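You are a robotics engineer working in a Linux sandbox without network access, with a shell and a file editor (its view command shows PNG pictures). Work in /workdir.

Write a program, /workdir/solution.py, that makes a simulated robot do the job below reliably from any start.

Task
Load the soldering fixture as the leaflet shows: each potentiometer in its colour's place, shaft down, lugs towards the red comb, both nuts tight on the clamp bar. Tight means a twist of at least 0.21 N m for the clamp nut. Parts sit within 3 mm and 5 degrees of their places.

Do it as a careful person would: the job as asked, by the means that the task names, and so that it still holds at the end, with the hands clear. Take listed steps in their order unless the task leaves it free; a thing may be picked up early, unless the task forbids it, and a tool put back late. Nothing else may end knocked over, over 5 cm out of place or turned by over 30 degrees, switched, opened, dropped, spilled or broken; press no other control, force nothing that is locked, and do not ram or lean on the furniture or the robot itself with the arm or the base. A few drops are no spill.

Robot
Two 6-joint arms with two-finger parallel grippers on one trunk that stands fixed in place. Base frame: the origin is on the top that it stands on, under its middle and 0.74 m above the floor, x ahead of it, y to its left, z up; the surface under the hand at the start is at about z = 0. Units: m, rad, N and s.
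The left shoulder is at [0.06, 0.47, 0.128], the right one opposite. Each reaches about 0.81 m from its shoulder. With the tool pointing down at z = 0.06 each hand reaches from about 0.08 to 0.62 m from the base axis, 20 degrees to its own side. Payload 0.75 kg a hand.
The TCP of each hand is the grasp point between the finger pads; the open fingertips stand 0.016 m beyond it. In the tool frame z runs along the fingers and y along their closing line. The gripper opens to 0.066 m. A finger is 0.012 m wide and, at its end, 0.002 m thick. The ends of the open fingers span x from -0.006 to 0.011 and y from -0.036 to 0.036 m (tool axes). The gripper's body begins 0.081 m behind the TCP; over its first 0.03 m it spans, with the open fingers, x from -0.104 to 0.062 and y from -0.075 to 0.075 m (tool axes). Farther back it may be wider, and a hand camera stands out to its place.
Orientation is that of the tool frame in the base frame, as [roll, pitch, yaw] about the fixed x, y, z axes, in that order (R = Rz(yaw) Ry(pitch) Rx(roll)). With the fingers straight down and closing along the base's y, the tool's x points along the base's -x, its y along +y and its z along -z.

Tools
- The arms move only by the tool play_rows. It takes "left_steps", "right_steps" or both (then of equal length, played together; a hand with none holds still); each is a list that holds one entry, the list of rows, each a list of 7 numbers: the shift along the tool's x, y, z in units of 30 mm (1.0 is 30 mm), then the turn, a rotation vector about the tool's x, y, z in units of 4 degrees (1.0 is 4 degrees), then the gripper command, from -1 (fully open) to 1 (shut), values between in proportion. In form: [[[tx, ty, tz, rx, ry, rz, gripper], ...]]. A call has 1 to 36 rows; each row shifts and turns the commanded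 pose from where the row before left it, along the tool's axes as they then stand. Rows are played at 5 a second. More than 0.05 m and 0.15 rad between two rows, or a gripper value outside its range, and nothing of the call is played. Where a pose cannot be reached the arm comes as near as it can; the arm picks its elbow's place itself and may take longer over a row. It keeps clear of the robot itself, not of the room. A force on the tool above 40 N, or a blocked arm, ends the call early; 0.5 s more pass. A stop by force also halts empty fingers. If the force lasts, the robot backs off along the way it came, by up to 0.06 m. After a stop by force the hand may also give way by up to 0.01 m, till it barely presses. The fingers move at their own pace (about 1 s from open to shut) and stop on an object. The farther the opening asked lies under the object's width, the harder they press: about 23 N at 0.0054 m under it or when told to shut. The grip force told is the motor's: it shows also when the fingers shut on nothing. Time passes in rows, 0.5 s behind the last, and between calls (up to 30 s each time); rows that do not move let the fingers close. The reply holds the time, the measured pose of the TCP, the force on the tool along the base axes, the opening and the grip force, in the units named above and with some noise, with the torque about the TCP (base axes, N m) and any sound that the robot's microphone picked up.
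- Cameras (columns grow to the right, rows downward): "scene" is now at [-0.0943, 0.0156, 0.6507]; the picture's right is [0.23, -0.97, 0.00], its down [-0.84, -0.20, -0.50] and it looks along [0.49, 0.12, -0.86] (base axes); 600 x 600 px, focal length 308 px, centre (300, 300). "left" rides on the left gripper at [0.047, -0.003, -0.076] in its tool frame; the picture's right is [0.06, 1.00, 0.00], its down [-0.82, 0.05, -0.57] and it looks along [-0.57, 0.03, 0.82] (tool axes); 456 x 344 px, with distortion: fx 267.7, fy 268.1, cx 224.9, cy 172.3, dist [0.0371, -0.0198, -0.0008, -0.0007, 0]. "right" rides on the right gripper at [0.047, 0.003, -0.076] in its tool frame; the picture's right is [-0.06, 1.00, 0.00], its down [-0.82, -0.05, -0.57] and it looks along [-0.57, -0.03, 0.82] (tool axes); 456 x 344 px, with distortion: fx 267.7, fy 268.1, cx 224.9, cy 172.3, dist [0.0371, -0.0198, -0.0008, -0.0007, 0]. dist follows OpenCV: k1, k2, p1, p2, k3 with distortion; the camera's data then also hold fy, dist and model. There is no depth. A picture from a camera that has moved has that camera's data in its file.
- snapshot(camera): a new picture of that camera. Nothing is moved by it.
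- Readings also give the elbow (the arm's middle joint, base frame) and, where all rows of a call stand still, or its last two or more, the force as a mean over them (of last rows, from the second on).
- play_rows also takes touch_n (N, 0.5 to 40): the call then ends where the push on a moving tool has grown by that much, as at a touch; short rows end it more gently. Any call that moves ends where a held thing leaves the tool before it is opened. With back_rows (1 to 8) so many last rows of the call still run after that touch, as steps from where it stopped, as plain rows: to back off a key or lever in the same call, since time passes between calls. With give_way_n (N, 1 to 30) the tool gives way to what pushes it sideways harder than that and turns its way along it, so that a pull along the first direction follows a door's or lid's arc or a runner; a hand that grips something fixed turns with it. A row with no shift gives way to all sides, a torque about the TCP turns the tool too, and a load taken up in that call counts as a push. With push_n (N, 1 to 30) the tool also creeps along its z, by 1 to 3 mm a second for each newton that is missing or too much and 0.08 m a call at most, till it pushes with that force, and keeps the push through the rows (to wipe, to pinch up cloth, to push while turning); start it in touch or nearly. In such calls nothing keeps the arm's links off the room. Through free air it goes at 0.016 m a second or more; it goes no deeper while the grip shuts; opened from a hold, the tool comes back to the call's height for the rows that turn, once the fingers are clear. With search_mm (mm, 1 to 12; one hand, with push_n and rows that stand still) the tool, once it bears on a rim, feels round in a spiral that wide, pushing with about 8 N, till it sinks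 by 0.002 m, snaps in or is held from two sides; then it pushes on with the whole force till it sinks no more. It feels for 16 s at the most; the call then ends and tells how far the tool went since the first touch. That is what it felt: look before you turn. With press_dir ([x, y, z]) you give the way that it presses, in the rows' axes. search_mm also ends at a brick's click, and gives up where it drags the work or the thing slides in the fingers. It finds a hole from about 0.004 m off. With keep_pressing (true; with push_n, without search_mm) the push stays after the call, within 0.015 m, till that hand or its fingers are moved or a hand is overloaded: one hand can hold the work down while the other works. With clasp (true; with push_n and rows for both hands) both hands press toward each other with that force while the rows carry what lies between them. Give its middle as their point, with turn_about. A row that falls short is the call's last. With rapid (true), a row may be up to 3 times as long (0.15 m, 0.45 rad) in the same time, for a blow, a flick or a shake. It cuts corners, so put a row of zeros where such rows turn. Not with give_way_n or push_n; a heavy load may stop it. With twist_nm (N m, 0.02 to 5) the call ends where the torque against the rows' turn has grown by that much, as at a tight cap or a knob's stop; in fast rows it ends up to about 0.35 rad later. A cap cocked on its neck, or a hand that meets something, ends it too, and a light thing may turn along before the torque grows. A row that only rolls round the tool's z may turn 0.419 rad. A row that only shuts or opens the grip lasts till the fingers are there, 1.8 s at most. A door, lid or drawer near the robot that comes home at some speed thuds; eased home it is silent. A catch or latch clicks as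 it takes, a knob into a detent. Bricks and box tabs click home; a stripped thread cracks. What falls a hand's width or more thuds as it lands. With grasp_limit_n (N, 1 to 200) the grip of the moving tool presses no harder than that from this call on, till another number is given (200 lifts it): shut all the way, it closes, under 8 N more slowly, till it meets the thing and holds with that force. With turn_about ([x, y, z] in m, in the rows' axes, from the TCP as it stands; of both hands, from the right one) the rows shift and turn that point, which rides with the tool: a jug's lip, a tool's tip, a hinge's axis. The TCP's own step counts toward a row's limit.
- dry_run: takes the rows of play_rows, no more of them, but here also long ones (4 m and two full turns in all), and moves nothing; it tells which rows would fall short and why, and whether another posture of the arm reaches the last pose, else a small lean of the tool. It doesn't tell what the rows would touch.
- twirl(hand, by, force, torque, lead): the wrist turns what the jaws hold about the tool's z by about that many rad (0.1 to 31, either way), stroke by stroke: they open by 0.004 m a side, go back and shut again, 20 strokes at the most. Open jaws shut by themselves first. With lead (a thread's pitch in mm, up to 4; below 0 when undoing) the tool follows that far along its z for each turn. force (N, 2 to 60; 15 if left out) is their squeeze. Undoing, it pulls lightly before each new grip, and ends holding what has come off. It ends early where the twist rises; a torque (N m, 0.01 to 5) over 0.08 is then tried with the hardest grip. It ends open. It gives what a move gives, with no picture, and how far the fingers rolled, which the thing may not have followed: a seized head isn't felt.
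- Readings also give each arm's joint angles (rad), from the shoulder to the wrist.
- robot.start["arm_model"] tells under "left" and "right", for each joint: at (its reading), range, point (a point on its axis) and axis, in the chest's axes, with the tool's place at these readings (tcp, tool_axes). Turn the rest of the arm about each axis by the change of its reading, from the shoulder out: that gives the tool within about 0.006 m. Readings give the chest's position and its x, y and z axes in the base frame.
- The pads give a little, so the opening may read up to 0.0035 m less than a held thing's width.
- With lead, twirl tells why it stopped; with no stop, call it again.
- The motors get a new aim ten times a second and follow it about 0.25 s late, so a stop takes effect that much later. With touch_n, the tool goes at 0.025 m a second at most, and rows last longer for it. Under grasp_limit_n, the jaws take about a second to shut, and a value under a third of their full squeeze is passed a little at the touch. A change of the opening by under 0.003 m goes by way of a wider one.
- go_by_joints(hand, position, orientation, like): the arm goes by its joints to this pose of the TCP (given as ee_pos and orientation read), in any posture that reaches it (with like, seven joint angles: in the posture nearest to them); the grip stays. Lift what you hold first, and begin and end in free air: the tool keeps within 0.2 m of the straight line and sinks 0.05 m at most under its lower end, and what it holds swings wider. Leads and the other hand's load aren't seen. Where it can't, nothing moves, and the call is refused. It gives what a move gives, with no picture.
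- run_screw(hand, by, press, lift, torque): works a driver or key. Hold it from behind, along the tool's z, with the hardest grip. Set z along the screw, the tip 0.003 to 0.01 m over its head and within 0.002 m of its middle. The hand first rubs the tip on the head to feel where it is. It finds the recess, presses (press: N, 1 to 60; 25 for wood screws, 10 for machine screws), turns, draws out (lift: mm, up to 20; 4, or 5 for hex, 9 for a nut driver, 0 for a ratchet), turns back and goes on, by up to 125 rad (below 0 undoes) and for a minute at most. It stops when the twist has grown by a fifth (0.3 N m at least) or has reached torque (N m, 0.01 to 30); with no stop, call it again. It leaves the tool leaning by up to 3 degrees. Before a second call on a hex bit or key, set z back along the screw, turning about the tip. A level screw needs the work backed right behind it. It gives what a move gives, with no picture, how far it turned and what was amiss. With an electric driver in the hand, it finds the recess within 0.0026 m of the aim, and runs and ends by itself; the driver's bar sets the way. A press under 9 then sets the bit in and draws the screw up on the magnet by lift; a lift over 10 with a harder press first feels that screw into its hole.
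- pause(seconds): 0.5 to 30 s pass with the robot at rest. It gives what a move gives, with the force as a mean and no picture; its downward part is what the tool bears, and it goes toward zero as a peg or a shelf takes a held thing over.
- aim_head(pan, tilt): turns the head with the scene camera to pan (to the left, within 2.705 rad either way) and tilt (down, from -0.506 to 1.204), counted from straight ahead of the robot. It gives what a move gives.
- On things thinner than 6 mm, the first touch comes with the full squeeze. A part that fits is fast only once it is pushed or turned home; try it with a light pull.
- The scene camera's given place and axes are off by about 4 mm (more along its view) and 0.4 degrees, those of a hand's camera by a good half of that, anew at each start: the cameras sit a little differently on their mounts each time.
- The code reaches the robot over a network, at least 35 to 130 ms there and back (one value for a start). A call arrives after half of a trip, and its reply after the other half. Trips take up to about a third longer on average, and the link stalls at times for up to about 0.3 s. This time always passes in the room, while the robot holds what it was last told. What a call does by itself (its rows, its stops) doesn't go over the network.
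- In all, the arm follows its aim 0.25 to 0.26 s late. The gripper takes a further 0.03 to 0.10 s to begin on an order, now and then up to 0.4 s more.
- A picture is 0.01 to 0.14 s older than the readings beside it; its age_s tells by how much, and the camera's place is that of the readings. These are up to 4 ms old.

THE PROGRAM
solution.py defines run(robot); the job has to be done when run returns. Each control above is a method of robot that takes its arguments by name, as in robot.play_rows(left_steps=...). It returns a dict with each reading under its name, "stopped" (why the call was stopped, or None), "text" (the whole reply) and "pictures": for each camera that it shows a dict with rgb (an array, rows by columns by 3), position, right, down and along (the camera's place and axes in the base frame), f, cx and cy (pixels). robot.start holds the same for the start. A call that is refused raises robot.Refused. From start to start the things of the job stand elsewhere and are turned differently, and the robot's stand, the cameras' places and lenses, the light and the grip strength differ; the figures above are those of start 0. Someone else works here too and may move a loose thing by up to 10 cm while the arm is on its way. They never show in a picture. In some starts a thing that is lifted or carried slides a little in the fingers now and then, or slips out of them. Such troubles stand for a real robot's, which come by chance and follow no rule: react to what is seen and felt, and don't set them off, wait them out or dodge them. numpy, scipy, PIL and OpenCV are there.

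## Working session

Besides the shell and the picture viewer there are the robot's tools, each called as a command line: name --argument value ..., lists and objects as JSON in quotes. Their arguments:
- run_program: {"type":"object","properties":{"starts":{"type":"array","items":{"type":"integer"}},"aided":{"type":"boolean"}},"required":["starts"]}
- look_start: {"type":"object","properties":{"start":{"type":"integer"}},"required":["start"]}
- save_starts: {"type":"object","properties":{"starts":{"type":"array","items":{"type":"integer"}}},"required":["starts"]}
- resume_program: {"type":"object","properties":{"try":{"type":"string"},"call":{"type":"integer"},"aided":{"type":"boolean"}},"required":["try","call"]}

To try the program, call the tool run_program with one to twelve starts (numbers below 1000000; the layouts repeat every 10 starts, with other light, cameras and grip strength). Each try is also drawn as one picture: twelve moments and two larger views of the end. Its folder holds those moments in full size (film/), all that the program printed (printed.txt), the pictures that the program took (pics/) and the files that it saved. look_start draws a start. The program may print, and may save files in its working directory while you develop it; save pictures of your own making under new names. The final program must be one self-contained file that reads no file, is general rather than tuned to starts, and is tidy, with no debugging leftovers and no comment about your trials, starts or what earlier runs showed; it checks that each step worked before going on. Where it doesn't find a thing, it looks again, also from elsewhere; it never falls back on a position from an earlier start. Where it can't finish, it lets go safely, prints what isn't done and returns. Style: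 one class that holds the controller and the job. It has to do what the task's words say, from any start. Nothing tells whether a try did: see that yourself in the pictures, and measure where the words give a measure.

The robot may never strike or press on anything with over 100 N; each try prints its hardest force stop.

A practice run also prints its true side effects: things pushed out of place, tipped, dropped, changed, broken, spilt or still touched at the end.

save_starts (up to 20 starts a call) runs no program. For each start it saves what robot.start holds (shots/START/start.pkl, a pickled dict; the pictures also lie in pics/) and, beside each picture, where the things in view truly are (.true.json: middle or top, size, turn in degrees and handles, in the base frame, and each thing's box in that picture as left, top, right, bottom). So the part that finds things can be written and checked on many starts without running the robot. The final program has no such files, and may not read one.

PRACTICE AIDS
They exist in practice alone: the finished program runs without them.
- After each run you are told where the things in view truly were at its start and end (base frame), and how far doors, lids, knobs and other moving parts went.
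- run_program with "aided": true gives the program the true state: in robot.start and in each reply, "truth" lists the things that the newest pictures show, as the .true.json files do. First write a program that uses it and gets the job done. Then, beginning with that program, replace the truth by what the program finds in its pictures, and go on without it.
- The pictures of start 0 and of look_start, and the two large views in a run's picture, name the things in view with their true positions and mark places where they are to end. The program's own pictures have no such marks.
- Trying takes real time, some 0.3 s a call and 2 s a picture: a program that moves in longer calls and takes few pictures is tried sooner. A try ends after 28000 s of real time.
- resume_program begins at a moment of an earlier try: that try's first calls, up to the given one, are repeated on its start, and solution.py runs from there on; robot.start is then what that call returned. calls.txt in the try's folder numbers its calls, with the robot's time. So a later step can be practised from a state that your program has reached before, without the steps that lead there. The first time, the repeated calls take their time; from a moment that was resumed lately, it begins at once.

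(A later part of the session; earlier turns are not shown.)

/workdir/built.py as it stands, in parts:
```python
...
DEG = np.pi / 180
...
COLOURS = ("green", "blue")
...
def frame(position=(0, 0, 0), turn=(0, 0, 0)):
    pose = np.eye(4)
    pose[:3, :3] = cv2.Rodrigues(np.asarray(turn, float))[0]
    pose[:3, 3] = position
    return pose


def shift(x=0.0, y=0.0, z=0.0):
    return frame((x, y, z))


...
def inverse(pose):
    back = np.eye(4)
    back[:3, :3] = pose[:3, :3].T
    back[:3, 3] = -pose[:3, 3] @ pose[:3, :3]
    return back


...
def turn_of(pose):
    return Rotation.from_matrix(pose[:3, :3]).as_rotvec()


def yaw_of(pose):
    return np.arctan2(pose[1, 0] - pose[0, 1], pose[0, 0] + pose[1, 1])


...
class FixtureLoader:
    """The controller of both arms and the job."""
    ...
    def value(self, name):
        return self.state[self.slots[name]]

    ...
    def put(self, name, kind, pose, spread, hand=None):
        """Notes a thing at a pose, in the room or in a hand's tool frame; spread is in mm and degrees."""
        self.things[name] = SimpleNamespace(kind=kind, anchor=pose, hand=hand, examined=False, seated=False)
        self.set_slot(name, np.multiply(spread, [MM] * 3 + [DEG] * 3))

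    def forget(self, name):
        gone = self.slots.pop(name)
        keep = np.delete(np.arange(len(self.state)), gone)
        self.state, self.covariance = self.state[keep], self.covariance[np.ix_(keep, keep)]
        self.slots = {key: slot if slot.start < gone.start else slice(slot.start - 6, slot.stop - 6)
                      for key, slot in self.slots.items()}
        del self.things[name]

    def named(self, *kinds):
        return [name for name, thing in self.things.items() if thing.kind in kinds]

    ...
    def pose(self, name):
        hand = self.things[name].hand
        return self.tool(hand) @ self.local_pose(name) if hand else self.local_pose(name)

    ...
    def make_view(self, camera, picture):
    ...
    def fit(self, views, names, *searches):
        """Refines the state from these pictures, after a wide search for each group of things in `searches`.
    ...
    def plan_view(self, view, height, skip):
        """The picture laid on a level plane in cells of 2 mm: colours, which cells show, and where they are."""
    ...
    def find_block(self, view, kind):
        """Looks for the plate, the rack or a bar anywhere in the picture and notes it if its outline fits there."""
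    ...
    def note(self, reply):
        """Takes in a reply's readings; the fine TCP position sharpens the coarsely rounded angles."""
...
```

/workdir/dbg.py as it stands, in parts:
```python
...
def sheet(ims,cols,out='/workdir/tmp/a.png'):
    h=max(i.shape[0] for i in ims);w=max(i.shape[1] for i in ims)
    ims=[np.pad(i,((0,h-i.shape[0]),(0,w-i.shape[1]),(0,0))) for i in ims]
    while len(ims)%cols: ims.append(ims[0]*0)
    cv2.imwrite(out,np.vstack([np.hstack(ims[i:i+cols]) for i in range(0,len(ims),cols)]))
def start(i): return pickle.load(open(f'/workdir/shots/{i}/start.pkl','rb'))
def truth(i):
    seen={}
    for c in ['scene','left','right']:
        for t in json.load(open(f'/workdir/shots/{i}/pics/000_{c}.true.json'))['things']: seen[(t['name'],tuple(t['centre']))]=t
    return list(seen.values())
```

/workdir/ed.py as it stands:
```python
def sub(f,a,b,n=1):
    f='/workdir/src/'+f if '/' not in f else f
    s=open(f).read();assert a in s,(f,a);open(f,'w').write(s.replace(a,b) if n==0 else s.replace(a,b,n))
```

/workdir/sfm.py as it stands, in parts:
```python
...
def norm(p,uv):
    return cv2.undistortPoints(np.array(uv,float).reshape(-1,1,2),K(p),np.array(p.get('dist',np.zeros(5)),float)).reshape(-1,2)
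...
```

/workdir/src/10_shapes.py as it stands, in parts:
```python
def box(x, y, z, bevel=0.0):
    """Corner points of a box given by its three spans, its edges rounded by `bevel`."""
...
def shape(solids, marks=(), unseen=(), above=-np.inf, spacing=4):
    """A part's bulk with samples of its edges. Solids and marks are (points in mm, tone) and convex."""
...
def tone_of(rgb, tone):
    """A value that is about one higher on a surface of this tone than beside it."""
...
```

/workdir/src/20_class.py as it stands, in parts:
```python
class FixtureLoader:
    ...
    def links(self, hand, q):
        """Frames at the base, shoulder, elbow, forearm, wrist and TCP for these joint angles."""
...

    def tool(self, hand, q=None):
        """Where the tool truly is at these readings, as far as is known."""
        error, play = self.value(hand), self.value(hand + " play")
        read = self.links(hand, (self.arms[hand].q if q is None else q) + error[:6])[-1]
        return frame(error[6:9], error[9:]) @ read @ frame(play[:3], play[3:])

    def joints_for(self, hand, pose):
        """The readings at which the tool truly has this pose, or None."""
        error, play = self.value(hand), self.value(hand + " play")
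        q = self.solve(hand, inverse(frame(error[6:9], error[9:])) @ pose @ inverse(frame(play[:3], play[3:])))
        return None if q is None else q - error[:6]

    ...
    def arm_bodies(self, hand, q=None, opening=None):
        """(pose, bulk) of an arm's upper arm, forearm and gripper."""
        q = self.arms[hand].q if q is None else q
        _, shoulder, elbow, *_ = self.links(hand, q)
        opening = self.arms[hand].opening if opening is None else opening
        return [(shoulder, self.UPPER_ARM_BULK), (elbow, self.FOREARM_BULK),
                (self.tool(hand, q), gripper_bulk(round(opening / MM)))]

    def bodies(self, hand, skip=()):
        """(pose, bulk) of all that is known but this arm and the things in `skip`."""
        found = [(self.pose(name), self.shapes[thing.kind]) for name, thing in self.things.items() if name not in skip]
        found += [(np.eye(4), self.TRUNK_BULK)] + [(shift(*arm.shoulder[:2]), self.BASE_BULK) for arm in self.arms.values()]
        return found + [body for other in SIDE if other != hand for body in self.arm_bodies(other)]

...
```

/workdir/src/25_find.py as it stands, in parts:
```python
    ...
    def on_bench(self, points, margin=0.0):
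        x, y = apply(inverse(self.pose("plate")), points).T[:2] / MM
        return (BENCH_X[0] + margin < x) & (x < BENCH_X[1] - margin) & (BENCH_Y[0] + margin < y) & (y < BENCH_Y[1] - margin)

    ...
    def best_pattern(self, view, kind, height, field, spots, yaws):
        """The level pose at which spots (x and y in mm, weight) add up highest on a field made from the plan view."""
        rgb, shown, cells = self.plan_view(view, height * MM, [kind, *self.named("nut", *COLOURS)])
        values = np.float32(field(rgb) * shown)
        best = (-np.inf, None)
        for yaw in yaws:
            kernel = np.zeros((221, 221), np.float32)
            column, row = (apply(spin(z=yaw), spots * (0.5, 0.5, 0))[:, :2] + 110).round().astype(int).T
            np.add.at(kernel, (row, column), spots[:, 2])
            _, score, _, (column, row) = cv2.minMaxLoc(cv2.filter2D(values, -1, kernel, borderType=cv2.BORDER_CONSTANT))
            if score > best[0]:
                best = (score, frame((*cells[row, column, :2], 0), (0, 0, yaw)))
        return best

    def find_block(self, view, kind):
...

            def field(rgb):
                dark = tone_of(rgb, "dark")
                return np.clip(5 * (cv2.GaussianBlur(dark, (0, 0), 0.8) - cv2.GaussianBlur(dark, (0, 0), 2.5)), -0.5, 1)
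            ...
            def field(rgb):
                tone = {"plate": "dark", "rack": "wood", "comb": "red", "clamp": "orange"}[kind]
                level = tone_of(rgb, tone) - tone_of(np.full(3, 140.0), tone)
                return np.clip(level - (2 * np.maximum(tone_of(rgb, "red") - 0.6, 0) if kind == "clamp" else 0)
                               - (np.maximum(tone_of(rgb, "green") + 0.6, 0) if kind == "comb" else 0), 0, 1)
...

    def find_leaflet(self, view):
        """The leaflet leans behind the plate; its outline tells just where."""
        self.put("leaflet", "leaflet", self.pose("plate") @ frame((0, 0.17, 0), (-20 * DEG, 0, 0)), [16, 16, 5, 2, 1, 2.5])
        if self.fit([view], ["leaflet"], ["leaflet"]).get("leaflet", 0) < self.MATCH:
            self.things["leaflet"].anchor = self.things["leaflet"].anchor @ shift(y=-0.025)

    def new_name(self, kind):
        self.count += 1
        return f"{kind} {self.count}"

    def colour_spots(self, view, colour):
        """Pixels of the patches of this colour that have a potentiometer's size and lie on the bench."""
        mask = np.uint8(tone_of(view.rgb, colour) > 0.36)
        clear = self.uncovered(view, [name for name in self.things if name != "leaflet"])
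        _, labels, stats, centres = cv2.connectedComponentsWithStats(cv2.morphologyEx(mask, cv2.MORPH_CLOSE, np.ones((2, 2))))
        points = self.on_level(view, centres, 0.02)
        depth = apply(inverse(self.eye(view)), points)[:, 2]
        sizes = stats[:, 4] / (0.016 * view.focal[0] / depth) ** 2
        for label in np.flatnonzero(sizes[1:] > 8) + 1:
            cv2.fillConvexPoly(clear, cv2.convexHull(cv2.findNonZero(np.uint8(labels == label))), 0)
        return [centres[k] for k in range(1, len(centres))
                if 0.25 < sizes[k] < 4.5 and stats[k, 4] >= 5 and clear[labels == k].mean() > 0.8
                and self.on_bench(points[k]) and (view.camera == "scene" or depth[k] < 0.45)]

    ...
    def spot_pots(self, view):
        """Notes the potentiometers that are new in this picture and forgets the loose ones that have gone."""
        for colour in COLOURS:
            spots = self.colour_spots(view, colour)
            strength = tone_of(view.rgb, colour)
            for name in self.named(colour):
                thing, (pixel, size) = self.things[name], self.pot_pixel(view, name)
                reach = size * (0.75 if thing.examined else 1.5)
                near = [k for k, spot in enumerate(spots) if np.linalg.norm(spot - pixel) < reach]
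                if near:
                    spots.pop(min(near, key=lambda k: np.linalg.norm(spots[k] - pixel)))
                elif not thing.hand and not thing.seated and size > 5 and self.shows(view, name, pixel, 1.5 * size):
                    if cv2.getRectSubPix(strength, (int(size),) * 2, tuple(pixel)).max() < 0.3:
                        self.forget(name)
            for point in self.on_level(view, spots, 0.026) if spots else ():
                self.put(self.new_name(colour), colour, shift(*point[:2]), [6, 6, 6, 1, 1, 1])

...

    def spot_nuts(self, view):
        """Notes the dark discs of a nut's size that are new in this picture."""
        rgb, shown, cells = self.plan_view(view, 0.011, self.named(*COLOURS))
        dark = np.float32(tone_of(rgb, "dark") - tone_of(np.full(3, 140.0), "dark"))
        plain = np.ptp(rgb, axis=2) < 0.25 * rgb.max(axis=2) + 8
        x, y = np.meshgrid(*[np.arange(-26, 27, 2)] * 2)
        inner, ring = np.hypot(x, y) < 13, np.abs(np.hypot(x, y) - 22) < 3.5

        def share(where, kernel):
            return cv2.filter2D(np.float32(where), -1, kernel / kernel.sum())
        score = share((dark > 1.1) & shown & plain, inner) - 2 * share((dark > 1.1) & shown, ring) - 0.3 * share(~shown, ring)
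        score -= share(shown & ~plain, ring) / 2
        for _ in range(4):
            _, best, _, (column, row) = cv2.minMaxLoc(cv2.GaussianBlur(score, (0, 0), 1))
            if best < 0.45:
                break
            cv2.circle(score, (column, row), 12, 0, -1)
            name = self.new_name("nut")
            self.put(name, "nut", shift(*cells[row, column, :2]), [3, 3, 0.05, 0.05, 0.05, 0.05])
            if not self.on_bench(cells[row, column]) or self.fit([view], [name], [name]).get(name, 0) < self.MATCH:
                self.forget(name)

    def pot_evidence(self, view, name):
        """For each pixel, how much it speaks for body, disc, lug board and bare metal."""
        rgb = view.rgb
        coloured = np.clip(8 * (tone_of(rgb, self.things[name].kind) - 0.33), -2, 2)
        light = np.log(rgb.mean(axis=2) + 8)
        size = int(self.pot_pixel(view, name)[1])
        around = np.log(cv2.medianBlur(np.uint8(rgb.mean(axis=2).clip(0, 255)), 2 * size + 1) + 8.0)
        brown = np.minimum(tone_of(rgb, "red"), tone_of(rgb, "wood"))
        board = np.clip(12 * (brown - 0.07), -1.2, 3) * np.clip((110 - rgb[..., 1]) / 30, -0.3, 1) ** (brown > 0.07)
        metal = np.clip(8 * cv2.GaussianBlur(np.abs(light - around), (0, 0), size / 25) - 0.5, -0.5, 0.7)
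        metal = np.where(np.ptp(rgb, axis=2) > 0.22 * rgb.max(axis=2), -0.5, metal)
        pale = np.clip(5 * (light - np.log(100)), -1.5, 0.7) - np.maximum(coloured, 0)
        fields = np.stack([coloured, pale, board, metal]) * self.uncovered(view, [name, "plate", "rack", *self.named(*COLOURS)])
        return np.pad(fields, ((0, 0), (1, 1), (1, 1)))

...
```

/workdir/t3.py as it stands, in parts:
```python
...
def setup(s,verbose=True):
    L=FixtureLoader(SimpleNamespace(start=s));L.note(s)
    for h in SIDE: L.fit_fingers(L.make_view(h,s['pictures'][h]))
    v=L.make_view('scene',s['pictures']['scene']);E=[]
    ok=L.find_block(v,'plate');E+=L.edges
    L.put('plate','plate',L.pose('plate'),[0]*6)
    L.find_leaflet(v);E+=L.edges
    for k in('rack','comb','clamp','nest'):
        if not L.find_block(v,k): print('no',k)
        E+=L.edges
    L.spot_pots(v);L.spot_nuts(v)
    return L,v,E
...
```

View /workdir/tmp/a.png

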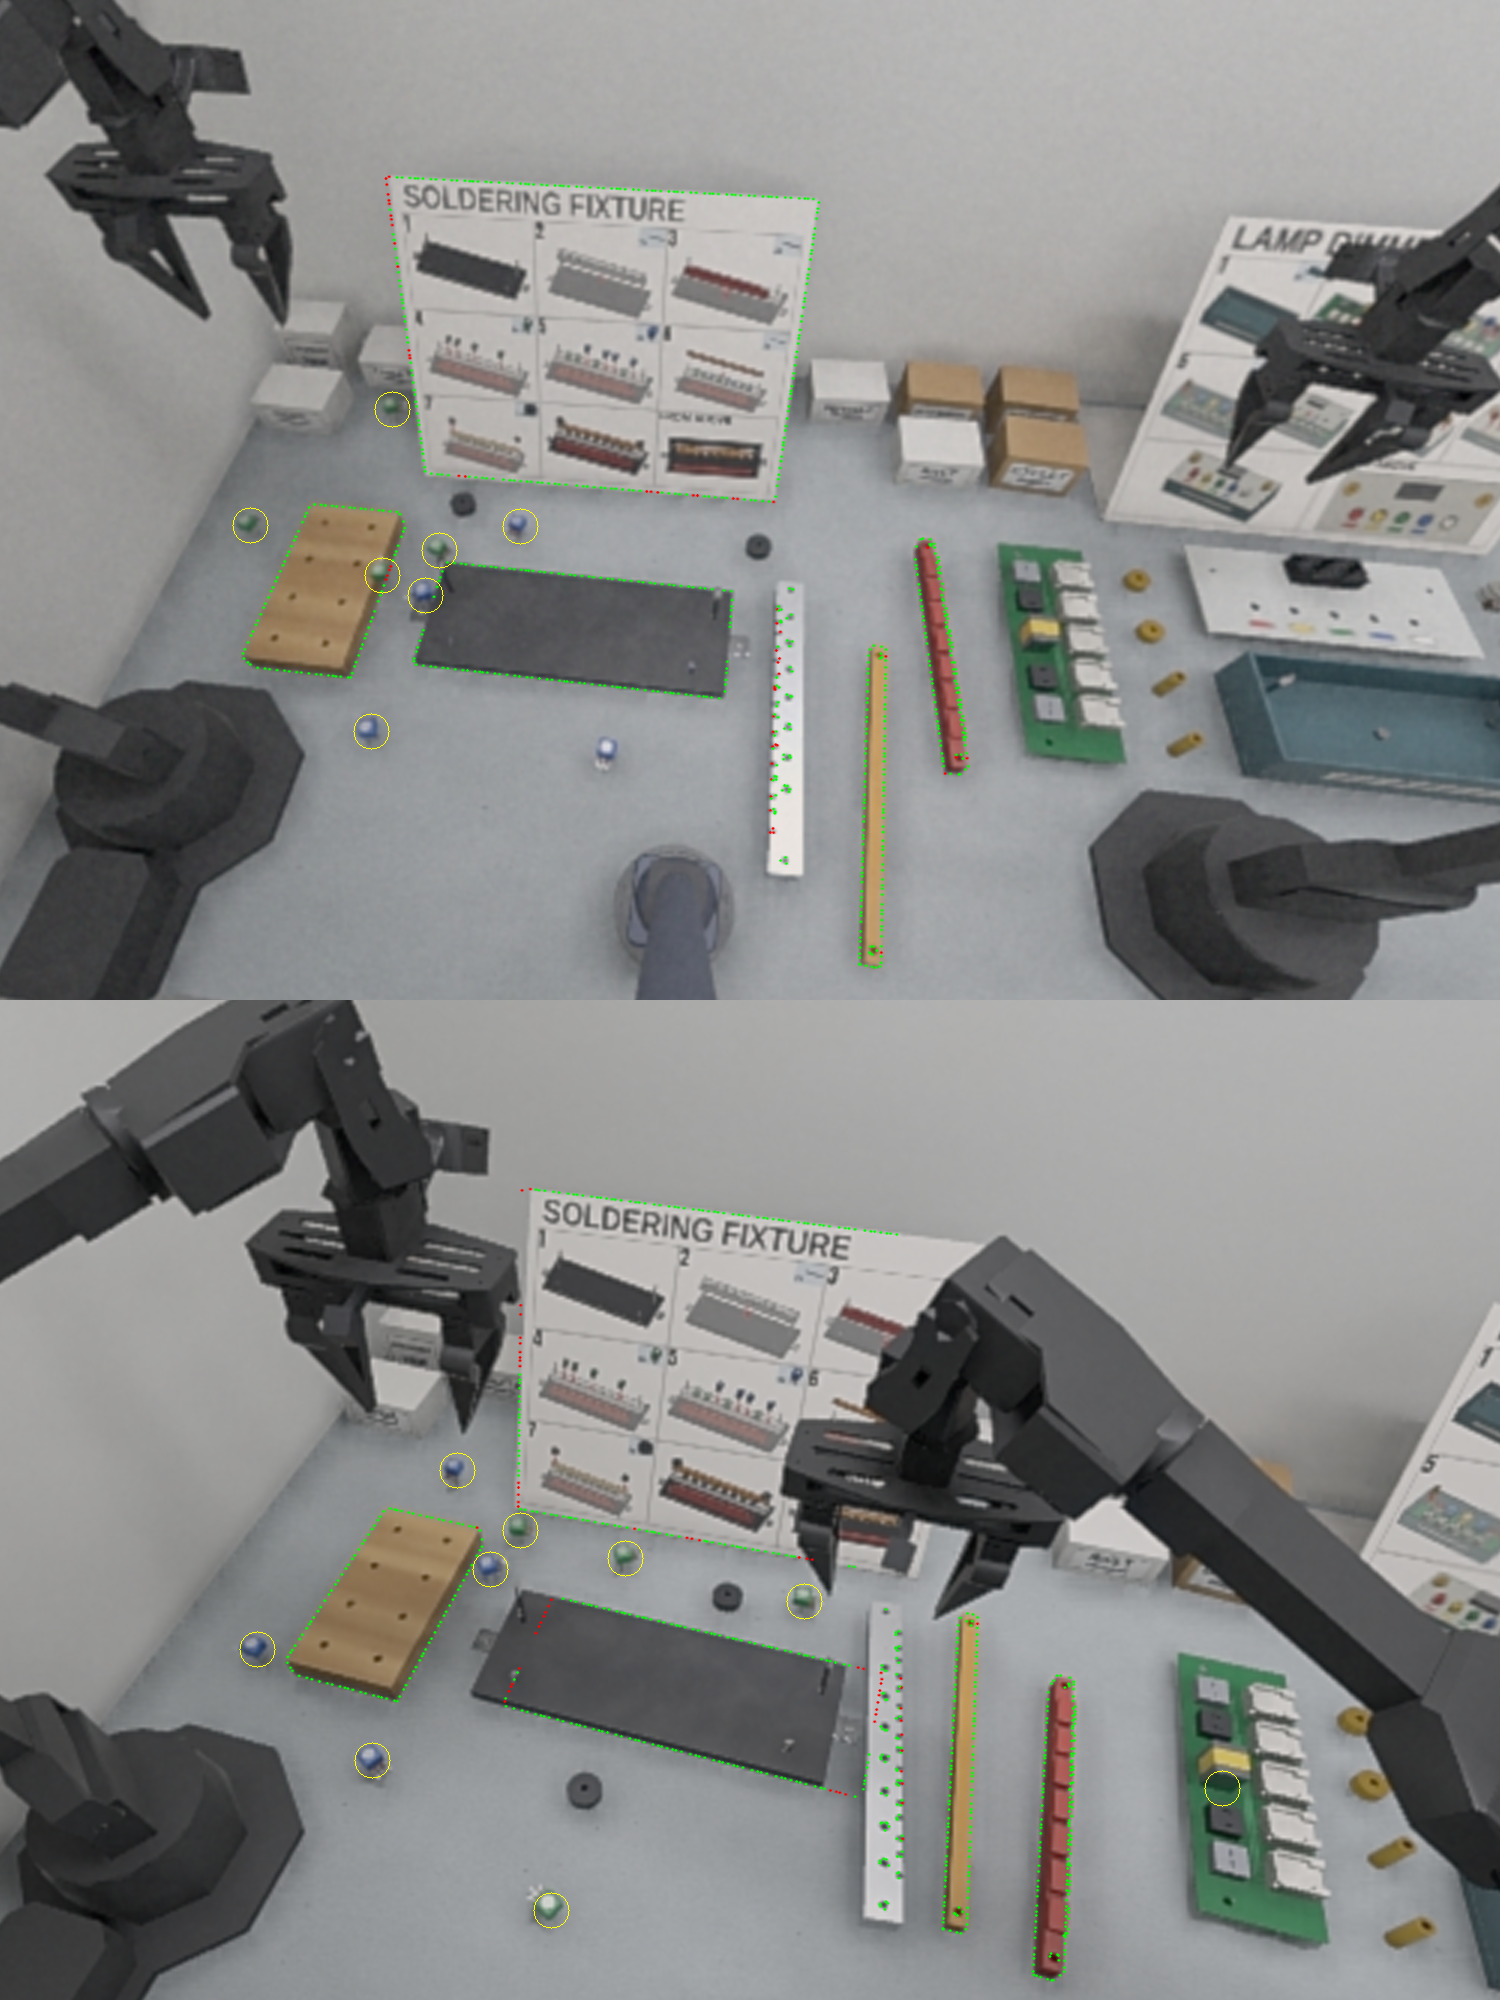

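```bash
cd /workdir && cat > t4.py <<'E'
from t3 import *
s=start(6)
L=FixtureLoader(SimpleNamespace(start=s));L.note(s)
v=L.make_view('scene',s['pictures']['scene'])
rgb,shown,cells=L.plan_view(v,0.008,[])
f=np.clip(tone_of(rgb,'dark')-tone_of(np.full(3,140.),'dark'),0,1)*shown
s3=start(3);L3=FixtureLoader(SimpleNamespace(start=s3));v3=L3.make_view('scene',s3['pictures']['scene'])
print((tone_of(v3.rgb,'blue')[326:340,279:292]*100).astype(int))
sheet([np.uint8(rgb[...,::-1].clip(0,255)),np.uint8(f[...,None].repeat(3,2)*255)],2)
for i in (0,1,2,3,7,8):
    s=start(i);L=FixtureLoader(SimpleNamespace(start=s));L.note(s);v=L.make_view('scene',s['pictures']['scene'])
    L.find_block(v,'plate');L.put('plate','plate',L.pose('plate'),[0]*6);st=L.state.copy(),L.covariance.copy()
    for w,h in((420,297),(420,305),(420,315),(430,305),(410,305),(410,297)):
        if 'leaflet' in L.things:L.forget('leaflet')
        L.state,L.covariance=st[0].copy(),st[1].copy()
        L.shapes['leaflet']=shape([(box((-w/2, w/2), (0, 3), (0, h)), "pale")], spacing=12)
        L.put("leaflet", "leaflet", L.pose("plate") @ frame((0, 0.18, 0), (-26 * DEG, 0, 0)), [16, 16, .1, 3, .3, 2.5])
        m=L.fit([v], ["leaflet"], ["leaflet"]);e=L.edges[0];ok=(e.trust>.2)&(abs(e.miss)<1.5)
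        lf=inverse(L.pose('plate'))@L.pose('leaflet');print(i,w,h,round(m['leaflet'],2),e.miss[ok].std().round(2),lf[:3,3]*1e3,turn_of(lf)/DEG)
E
python t4.py
```

```text
[[ 5  4  4  5  6  6  5  5  5  5  5  5  5]
 [ 4  5  5  6  7  7  6  6  5  5  5  5  4]
 [ 5  5  5  7 10 12 10  9  8  6  6  4  4]
 [ 5  5  6 10 18 21 18 16 15 12  9  6  5]
 [ 5  5  6 12 21 14 12 17 27 25 14  7  6]
 [ 5  6  9 15 16  7  5  8 23 34 18  9  6]
 [ 4  6 11 19 17  6  5  7 24 36 17  9  6]
 [ 4  6 12 26 27 15 12 17 33 34 16  9  6]
 [ 4  5 10 27 43 35 32 38 44 29 13  7  5]
 [ 5  5  7 14 30 36 50 55 45 22 10  5  3]
 [ 6  5  3  3  6  6 18 25 21 12  6  4  3]
 [ 6  5  3  0  1  0  3  5  7  6  5  5  4]
 [ 4  5  3  0  1  0  0  2  4  5  6  6  5]
 [ 5  4  5  4  3  2  0  4  6  6  5  5  4]]
0 420 297 0.69 0.27 [  0.11 183.33  -1.61] [-28.72   0.35   1.01]
0 420 305 0.98 0.39 [  0.71 190.    -4.87] [-27.19   0.21   0.74]
0 420 315 0.66 0.28 [  0.17 183.57  -1.73] [-28.72   0.33   0.97]
0 430 305 0.99 0.22 [ -2.3  192.39  -6.04] [-30.75  -0.24  -0.76]
0 410 305 0.86 0.34 [  4.24 188.89  -4.33] [-22.95  -0.08  -0.14]
0 410 297 0.98 0.36 [  2.35 166.18   6.77] [-27.84   0.24   0.7 ]
1 420 297 0.95 0.26 [ -3.65 166.53   6.58] [-29.76  -0.23   1.19]
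1 420 305 0.92 0.33 [ -2.98 184.03  -1.97] [-25.97   0.33   3.32]
1 420 315 0.62 0.28 [ -3.38 177.99   0.98] [-28.22   0.55   3.66]
1 430 305 0.94 0.21 [ -6.38 187.25  -3.54] [-29.91  -0.16   1.61]
1 410 305 0.87 0.42 [ -0.06 180.63  -0.31] [-21.62   0.33   3.24]
1 410 297 0.95 0.3 [ -0.06 163.73   7.95] [-26.72   0.38   3.34]
2 420 297 0.96 0.23 [ -3.04 169.39   5.19] [-30.41  -0.28   0.27]
2 420 305 0.93 0.39 [ -1.99 188.12  -3.95] [-26.64   0.2    2.09]
2 420 315 0.63 0.29 [ -2.61 182.42  -1.17] [-28.08   0.44   2.54]
2 430 305 0.96 0.17 [ -4.9  190.93  -5.33] [-30.13  -0.22   0.62]
2 410 305 0.84 0.44 [  0.95 187.69  -3.75] [-22.36   0.05   1.61]
2 410 297 0.94 0.37 [  0.06 167.66   6.04] [-26.93   0.15   1.83]
3 420 297 0.95 0.26 [ -9.03 161.16   9.2 ] [-30.42  -0.25   0.17]
3 420 305 0.96 0.36 [ -8.29 177.7    1.11] [-27.14   0.39   2.33]
3 420 315 0.62 0.22 [ -8.62 169.87   4.94] [-29.07   0.32   1.96]
3 430 305 0.95 0.22 [-11.19 182.17  -1.07] [-30.13  -0.18   0.48]
3 410 305 0.82 0.46 [ -5.18 175.24   2.32] [-21.76   0.1    1.48]
3 410 297 0.95 0.33 [ -6.12 157.65  10.91] [-27.54   0.34   2.17]
7 420 297 0.96 0.26 [ -1.17 164.66   7.5 ] [-29.52  -0.19   0.2 ]
7 420 305 0.94 0.34 [ -0.34 182.39  -1.16] [-26.34   0.43   2.44]
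7 420 315 0.65 0.27 [ -0.84 178.42   0.78] [-27.42   0.56   2.65]
7 430 305 0.96 0.19 [ -3.75 185.71  -2.78] [-29.52  -0.17   0.43]
7 410 305 0.86 0.34 [  3.39 182.34  -1.14] [-21.74   0.17   1.63]
7 410 297 0.95 0.34 [  2.26 162.14   8.73] [-26.45   0.4    2.24]
8 420 297 0.64 0.37 [  0.28 187.06  -3.43] [-27.75   0.34   1.12]
8 420 305 0.93 0.32 [  0.88 189.36  -4.56] [-27.16   0.18   0.84]
8 420 315 0.82 0.4 [  2.02 210.35 -14.81] [-19.95  -0.2   -0.24]
8 430 305 0.95 0.18 [ -2.29 192.35  -6.02] [-30.27  -0.31  -0.9 ]
8 410 305 0.85 0.39 [  4.   188.82  -4.29] [-22.86  -0.03   0.21]
8 410 297 0.95 0.32 [  2.5  168.96   5.41] [-27.49   0.17   0.67]
```

View /workdir/tmp/a.png

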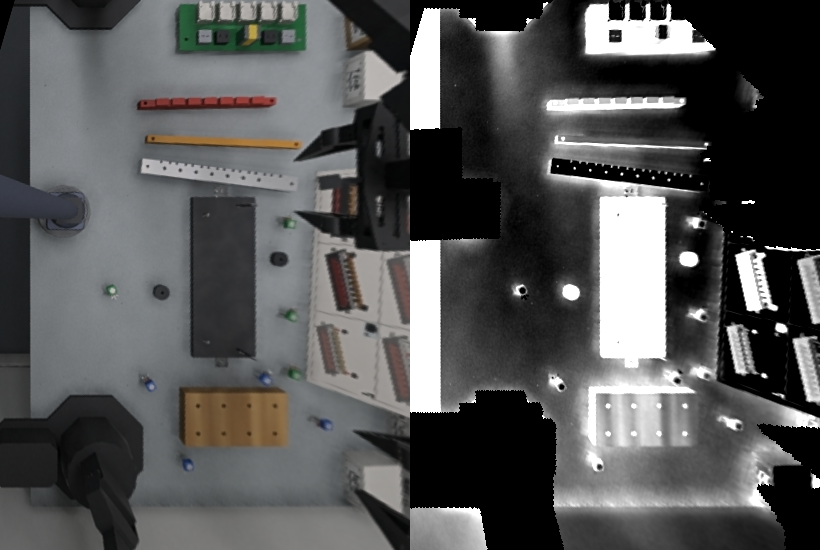

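```bash
cd /workdir && python -c "
from ed import *
sub('10_shapes.py','box((-210, 210), (0, 3), (0, 297))','box((-213, 213), (0, 3), (0, 302))')
sub('25_find.py','frame((0, 0.17, 0), (-20 * DEG, 0, 0)), [16, 16, 5, 2, 1, 2.5]','frame((0, 0.175, 0), (-30 * DEG, 0, 0)), [14, 14, 3, 0.5, 0.3, 2]')
" && cat > t4.py <<'E'
from t3 import *
for i in range(10):
  s=start(i)
  L=FixtureLoader(SimpleNamespace(start=s));L.note(s)
  v=L.make_view('scene',s['pictures']['scene'])
  ob=L.best_pattern
  def bp(*a):
    r=ob(*a);print(a[1],r[0],r[1][:2,3]*1e3,yaw_of(r[1])/DEG,end=' ');return r
  L.best_pattern=bp
  of=L.fit
  def f(*a):
    r=of(*a);print(r,L.value('plate')*1e3,L.value('scene')*1e3);return r
  L.fit=f
  L.find_block(v,'plate')
E
python t4.py
```

```text
plate 0.6968841552734375 [294. 130.] -90.0 {'plate': np.float64(0.9936708860759493)} [-0.16  2.48 -0.   -0.08  0.03  1.36] [-0.41  1.52 -6.91  1.75  1.95 -1.9 ]
plate 0.5218242406845093 [300. 186.] -90.0 {'plate': np.float64(0.9444444444444444)} [ 0.5  -0.32  0.   -0.01  0.02  2.29] [-0.35  0.76  5.96 -2.2   0.79 -0.83]
plate 0.7629860639572144 [298. 130.] -90.0 {'plate': np.float64(0.9921875)} [-0.14  0.42  0.   -0.01 -0.    4.79] [ 0.03  0.73  1.5  -1.82  0.43  0.58]
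plate 0.7019649147987366 [300. 132.] -90.0 {'plate': np.float64(1.0)} [-0.24  0.53  0.   -0.01  0.    3.16] [ 0.17  0.73  0.55 -1.66  1.13  0.01]
plate 0.7631604671478271 [348. 140.] -90.0 {'plate': np.float64(0.9671052631578947)} [ 0.43  1.57 -0.   -0.03  0.03  3.16] [-0.69  1.06 -3.64 -0.16  0.12 -1.24]
plate 0.5989941954612732 [348. 128.] -90.0 {'plate': np.float64(0.9935483870967742)} [ 0.08  0.99  0.   -0.07  0.01  4.65] [-0.27  1.43  1.62  0.81  1.26 -0.64]
plate 0.5897766351699829 [350. 102.] -90.0 {'plate': np.float64(0.8137931034482758)} [ 0.4   0.89 -0.   -0.01  0.   -1.35] [-0.64  0.25 -2.84 -0.05 -1.59 -0.29]
plate 0.6381915807723999 [360. 180.] -90.0 {'plate': np.float64(1.0)} [ 0.14 -0.48  0.    0.01  0.02 -1.22] [ 0.03  0.27  3.61 -2.21  0.86 -0.82]
plate 0.7770349979400635 [296. 126.] -90.0 {'plate': np.float64(1.0)} [-0.52  1.77 -0.   -0.02 -0.01 -1.53] [ 0.09  0.81 -7.88 -0.13 -0.21 -0.1 ]
plate 0.7014928460121155 [346. 122.] -90.0 {'plate': np.float64(1.0)} [-0.23  1.1   0.   -0.05 -0.01  6.28] [-0.05  1.21 -0.47  0.23  0.54  0.65]
```

```bash
cd /workdir && python - <<'E'
from ed import *
sub('25_find.py','''values = np.float32(field(rgb) * shown)''','''values = np.float32(field(rgb, np.median(rgb[shown], axis=0)) * shown)''')
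sub('25_find.py','def field(rgb):\n                dark','def field(rgb, _):\n                dark')
sub('25_find.py','def field(rgb):','def field(rgb, table):')
sub('25_find.py','tone_of(rgb, tone) - tone_of(np.full(3, 140.0), tone)','1.3 * (tone_of(rgb, tone) - tone_of(table, tone))')
sub('25_find.py','''dark = np.float32(tone_of(rgb, "dark") - tone_of(np.full(3, 140.0), "dark"))''','''dark = tone_of(rgb, "dark") > np.median(tone_of(rgb[shown], "dark")) + 0.75''')
sub('25_find.py','''share((dark > 1.1) & shown & plain, inner) - 2 * share((dark > 1.1) & shown, ring)''','''share(dark & shown & plain, inner) - 2 * share(dark & shown, ring)''')
sub('25_find.py','''mask = np.uint8(tone_of(view.rgb, colour) > 0.36)''','''strength = tone_of(view.rgb, colour)
        mask = np.uint8(strength > 0.26)''')
sub('25_find.py','''stats[k, 4] >= 5 and clear''','''strength[labels == k].max() > 0.38 and stats[k, 4] >= 5 and clear''')
sub('20_class.py','''        _, shoulder, elbow, *_ = self.links(hand, q)
''','''        _, shoulder, elbow, *_ = self.footing(hand) @ self.links(hand, q)
''')
sub('20_class.py','''[(shift(*arm.shoulder[:2]), self.BASE_BULK) for arm in self.arms.values()]''','''[(self.footing(side) @ shift(*arm.shoulder[:2]), self.BASE_BULK)
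                                                   for side, arm in self.arms.items()]''')
sub('20_class.py','''    def tool(self, hand, q=None):''','''    def footing(self, hand):
        """How the arm stands off the frame that the pictures are measured in."""
        return frame(self.value(hand)[6:9], self.value(hand)[9:])

    def tool(self, hand, q=None):''')
sub('20_class.py','return frame(error[6:9], error[9:]) @ read','return self.footing(hand) @ read')
sub('20_class.py','inverse(frame(error[6:9], error[9:])) @ pose','inverse(self.footing(hand)) @ pose')
E
python t3.py
```

```text
0 5.6 [296.48 130.16] -89.9 leaf [ -0.77 184.78   0.61] [-30.31  -0.26  -0.99] ne8/-0 cl9/0 co9/180 gr13 gr17 bl17 gr16 bl10 bl16 gr16 bl12 nu9 nu7 []
1 5.6 [299.68 185.5 ] -89.9 leaf [ -2.99 176.06   1.04] [-30.09  -0.23   1.19] ne8/-0 cl9/-0 co9/-0 gr4 gr3 bl5 gr9 bl6 bl9 gr7 bl4 nu6 MISS clamp nut[0.364, 0.128, 0.008] []
2 5.9 [298.42 130.14] -89.7 leaf [ -3.62 182.34   1.02] [-30.12  -0.23   0.59] ne8/-0 cl8/-0 co8/-180 gr5 gr3 bl15 gr15 bl12 bl10 gr1 bl14 nu6 nu6 []
3 6.0 [300.51 133.73] -89.8 leaf [-11.69 170.89   2.1 ] [-30.14  -0.21   0.5 ] ne4/-1 cl4/0 co4/-0 gr7 gr8 bl2 gr8 bl4 bl4 gr6 bl9 nu7 nu5 []
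4 6.3 [349.57 139.57] -89.8 leaf [ -1.57 184.81   0.28] [-30.19  -0.16  -0.63] ne9/0 cl9/1 co9/1 MISS green potentiometer[0.344, 0.346, 0.016] gr16 bl15 gr17 bl12 bl10 gr7 bl16 nu10 nu10 [('green 3', array([0.32, 0.35]))]
5 6.1 [347.6  127.93] -89.7 leaf [-16.05 177.76   2.7 ] [-30.14   0.08  -0.46] ne7/1 cl7/-179 co7/0 gr15 gr10 bl14 gr20 bl8 bl20 gr7 bl7 nu8 nu6 [('nut 12', array([0.33, 0.3 ]))]
6 6.3 [349.63 133.58] -90.0 leaf [  1.29 158.     2.41] [-29.94  -0.07   2.33] ne4/-0 cl4/-0 co5/-1 gr4 gr4 bl10 gr6 bl11 bl3 gr5 bl6 nu4 nu6 [('nut 11', array([0.58, 0.58]))]
7 6.1 [358.05 181.38] -90.0 leaf [ -3.23 175.55   3.53] [-30.    -0.11   0.53] ne2/-0 cl2/0 co2/-0 gr10 gr5 bl1 gr11 bl3 bl10 gr8 bl8 nu4 nu2 [('nut 12', array([0.57, 0.62]))]
8 5.8 [297.77 126.52] -90.1 leaf [ -2.7  183.71   0.75] [-30.18  -0.34  -0.69] ne9/-0 cl9/0 co9/-180 gr10 gr20 bl21 gr18 bl19 bl14 gr10 bl10 nu9 nu9 [('nut 11', array([0.37, 0.31]))]
9 6.1 [347.1  122.22] -89.6 leaf [ -6.4  185.35  -0.02] [-30.2  -0.5  -0.5] ne12/-0 cl12/-0 co13/-0 gr21 gr22 bl15 gr16 bl10 bl19 gr15 bl12 nu11 nu11 []
```

```bash
cd /workdir && cat > t4.py <<'E'
from t3 import *
ims=[]
for i in range(10):
  s=start(i)
  L,v,E=setup(s)
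  nuts={n:L.pose(n)[:2,3] for n in L.named('nut')}
  for n in nuts:L.forget(n)
  rgb,shown,cells=L.plan_view(v,0.011,L.named(*COLOURS))
  P=[('T',np.array(t['centre'][:2])) for t in truth(i) if t['name']=='clamp nut'][:2]
  Q=[]
  for n,p in nuts.items():
      d=[np.linalg.norm(p-q) for _,q in P]
      if min(d)<.02: P[np.argmin(d)]=('T',p)
      else: Q.append(('F',p))
  for k,p in P+Q:
      c,r=int((p[0]+.12)/.002),int((p[1]+.42)/.002)
      im=cv2.getRectSubPix(np.uint8(rgb.clip(0,255)),(41,41),(c,r))[...,::-1]
      im=cv2.resize(im,None,fx=4,fy=4,interpolation=cv2.INTER_CUBIC);cv2.putText(im,f'{i}{k} {rgb[r-2:r+3,c-2:c+3].mean():.0f}/{np.median(rgb[shown]):.0f}',(2,14),0,.5,(0,255,255));ims.append(im)
sheet(ims,8)
E
python t4.py
```

```text
(no output)
```

View /workdir/tmp/a.png

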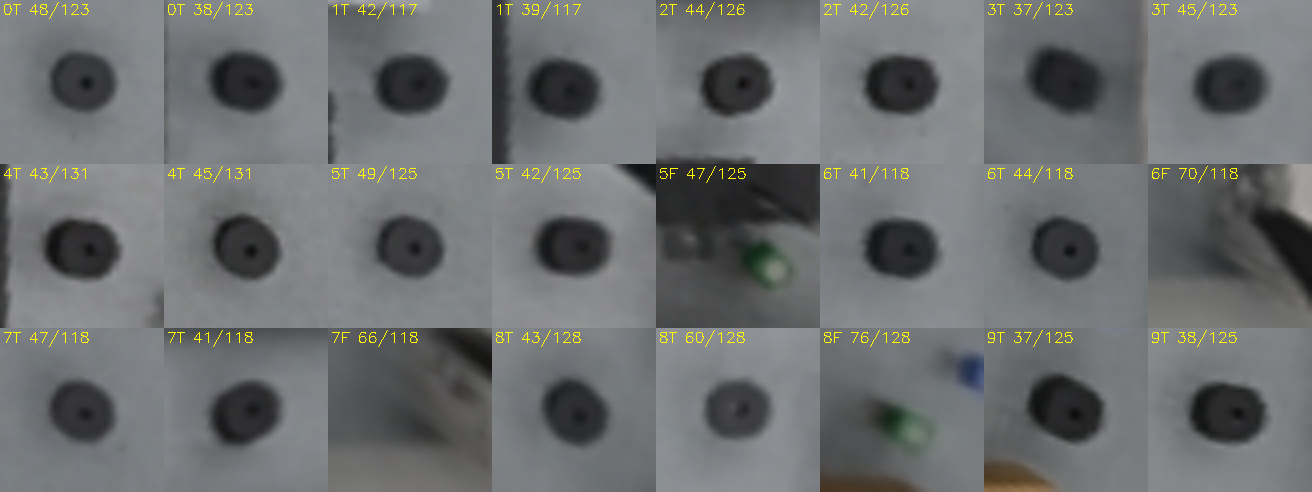

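```bash
cd /workdir && python - <<'E'
from ed import *
s=open('src/25_find.py').read()
a=s.index('    def spot_nuts');b=s.index('    def pot_evidence')
s=s[:a]+'''    def spot_nuts(self, view):
        """Notes the dark discs of a nut's size that are new in this picture."""
        rgb, shown, cells = self.plan_view(view, 0.011, self.named(*COLOURS))
        light = np.where(shown, rgb.max(axis=2), np.median(rgb[shown]))
        radius = np.hypot(*np.meshgrid(*[np.arange(-26, 27, 2)] * 2))
        inner, ring = radius < 12.5, np.abs(radius - 22) < 3.5
        score = cv2.filter2D(np.log(light + 8), -1, ring / ring.sum() - inner / inner.sum(), borderType=cv2.BORDER_REPLICATE)
        score = np.pad(score[13:-13, 13:-13], 13)
        while score.max() > 0.35:
            row, column = np.unravel_index(score.argmax(), score.shape)
            cv2.circle(score, (int(column), int(row)), 12, 0, -1)
            patch = light[row - 13:row + 14, column - 13:column + 14]
            if np.percentile(patch[inner], 88) < 0.68 * np.percentile(patch[ring], 30) and self.on_bench(cells[row, column]):
                name = self.new_name("nut")
                self.put(name, "nut", shift(*cells[row, column, :2]), [3, 3, 0.05, 0.05, 0.05, 0.05])
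                if self.fit([view], [name], [name]).get(name, 0) < self.MATCH:
                    self.forget(name)

'''+s[b:]
a=s.index('    def find_leaflet');b=s.index('    def new_name')
s=s[:a]+'''    def find_leaflet(self, view):
        """The leaflet leans behind the plate; its outline tells just where."""
        self.put("leaflet", "leaflet", self.pose("plate") @ frame((0, 0.175, 0), (-30 * DEG, 0, 0)), [14, 14, 2, 0.5, 0.3, 2])
        before = self.state.copy(), self.covariance.copy()
        seen = self.fit([view], ["leaflet"], ["leaflet"]).get("leaflet", 0) >= self.MATCH
        pose = self.pose("leaflet") @ shift(y=0 if seen else -0.015)
        self.state, self.covariance = before
        self.put("leaflet", "leaflet", pose, [0] * 6)

'''+s[b:]
open('src/25_find.py','w').write(s)
E
python t3.py
```

```text
0 5.6 [296.48 130.16] -89.9 leaf [ -1.69 184.82  -1.29] [-30.33  -0.31  -0.96] ne5/-0 cl6/0 co5/180 gr9 gr12 bl13 gr12 bl6 bl11 gr12 bl10 nu5 nu3 []
1 6.0 [299.68 185.5 ] -89.9 leaf [ -5.14 177.77   0.18] [-30.07  -0.18   1.37] ne3/1 cl4/1 co4/1 gr5 gr1 bl8 gr10 bl1 bl9 gr6 bl5 nu4 nu4 []
2 6.0 [298.42 130.14] -89.7 leaf [ -3.97 182.99  -0.95] [-30.13  -0.23   0.53] ne1/0 cl1/0 co2/-179 gr4 gr5 bl12 gr15 bl10 bl8 gr3 bl12 nu1 nu1 []
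3 5.8 [300.51 133.73] -89.8 leaf [-10.41 172.38   1.65] [-30.14  -0.18   0.36] ne3/-0 cl2/0 co3/0 gr9 gr10 bl3 gr11 bl4 bl5 gr6 bl11 nu5 nu5 []
4 5.8 [349.57 139.57] -89.8 leaf [ -2.98 186.14  -2.  ] [-30.18  -0.1   -0.6 ] ne8/1 cl8/1 co8/1 gr22 gr13 bl13 gr13 bl11 bl8 gr5 bl14 nu9 nu8 []
5 6.0 [347.6  127.93] -89.7 leaf [-14.74 179.25   0.92] [-30.09  -0.04  -0.47] ne5/1 cl5/-179 co6/0 gr13 gr8 bl11 gr17 bl4 bl17 gr4 bl3 nu6 nu3 []
6 6.0 [349.63 133.58] -90.0 leaf [  1.35 162.36   3.59] [-29.95   0.     2.14] ne4/0 cl3/0 co3/0 gr8 gr10 bl6 gr8 bl2 bl10 gr10 bl9 nu4 nu4 []
7 6.1 [358.05 181.38] -90.0 leaf [ -2.64 176.94   2.05] [-30.    -0.14   0.42] ne5/-0 cl5/0 co6/0 gr10 gr6 bl3 gr13 bl3 bl12 gr9 bl8 nu5 nu5 []
8 5.9 [297.77 126.52] -90.1 leaf [ -1.57 185.21  -1.34] [-30.18  -0.34  -0.94] ne6/-1 cl6/0 co6/-180 gr8 gr17 bl18 gr15 bl17 bl10 gr8 bl6 nu4 nu5 []
9 6.3 [347.1  122.22] -89.6 leaf [ -6.43 185.51  -1.88] [-30.22  -0.49  -0.65] ne11/0 cl11/0 co12/-0 gr21 gr21 bl15 gr13 bl9 bl18 gr14 bl10 nu10 nu10 []
```

```bash
cd /workdir && cat > t5.py <<'E'
from t3 import *
log=pickle.load(open('runs/003_start0/log.pkl','rb'))
print([(n,list(r['pictures'])) for n,r in log])
log4=pickle.load(open('runs/004_start0/log.pkl','rb'))
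print([(x[0],list(x[1].get('pictures',{}))) for x in log4 if x[1].get('pictures')])
E
python t5.py; ls runs/003_start0 runs/004_start0
```

```text
[('leaf1', ['left']), ('leaf2', ['left']), ('leaf3', ['left']), ('leaf4', ['left']), ('leaf5', ['left']), ('leaf6', ['left']), ('plate1', ['left']), ('plate2', ['left']), ('plate3', ['left']), ('plate4', ['left']), ('plate5', ['left']), ('pot1', ['left']), ('pot2', ['left']), ('nut1', ['left']), ('nut2', ['left']), ('bars1', ['right']), ('nest1', ['right']), ('nest2', ['right']), ('nest3', ['right']), ('nest4', ['right']), ('clamp1', ['right']), ('comb1', ['right']), ('comb2', ['right']), ('comb3', ['right']), ('grip-1.0', ['right']), ('grip-0.5', ['right']), ('grip0.0', ['right']), ('grip0.3', ['right']), ('grip0.6', ['right']), ('grip1.0', ['right'])]
[('snap', ['left']), ('snap', ['left']), ('snap', ['left']), ('snap', ['left']), ('snap', ['left']), ('snap', ['left']), ('snap', ['left']), ('snap', ['left']), ('snap', ['left']), ('snap', ['left']), ('snap', ['left']), ('snap', ['left']), ('snap', ['left']), ('snap', ['left']), ('snap', ['left']), ('snap', ['left']), ('snap', ['left']), ('snap', ['left']), ('snap', ['left']), ('snap', ['left']), ('snap', ['left']), ('snap', ['left']), ('snap', ['left']), ('snap', ['left']), ('snap', ['left']), ('snap', ['left']), ('snap', ['left']), ('snap', ['left']), ('snap', ['left']), ('snap', ['left']), ('snap', ['left']), ('snap', ['left']), ('snap', ['left']), ('snap', ['left']), ('snap', ['left'])]
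runs/003_start0:
bars1.png
calls.txt
clamp1.png
comb1.png
comb2.png
comb3.png
film
film.png
leaf1.png
leaf2.png
leaf3.png
leaf4.png
leaf5.png
leaf6.png
log.pkl
nest1.png
nest2.png
nest3.png
nest4.png
nut1.png
nut2.png
pics
plate1.png
plate2.png
plate3.png
plate4.png
plate5.png
pot1.png
pot2.png
printed.txt
solution.py

runs/004_start0:
calls.txt
film
film.png
log.pkl
pics
printed.txt
solution.py
```

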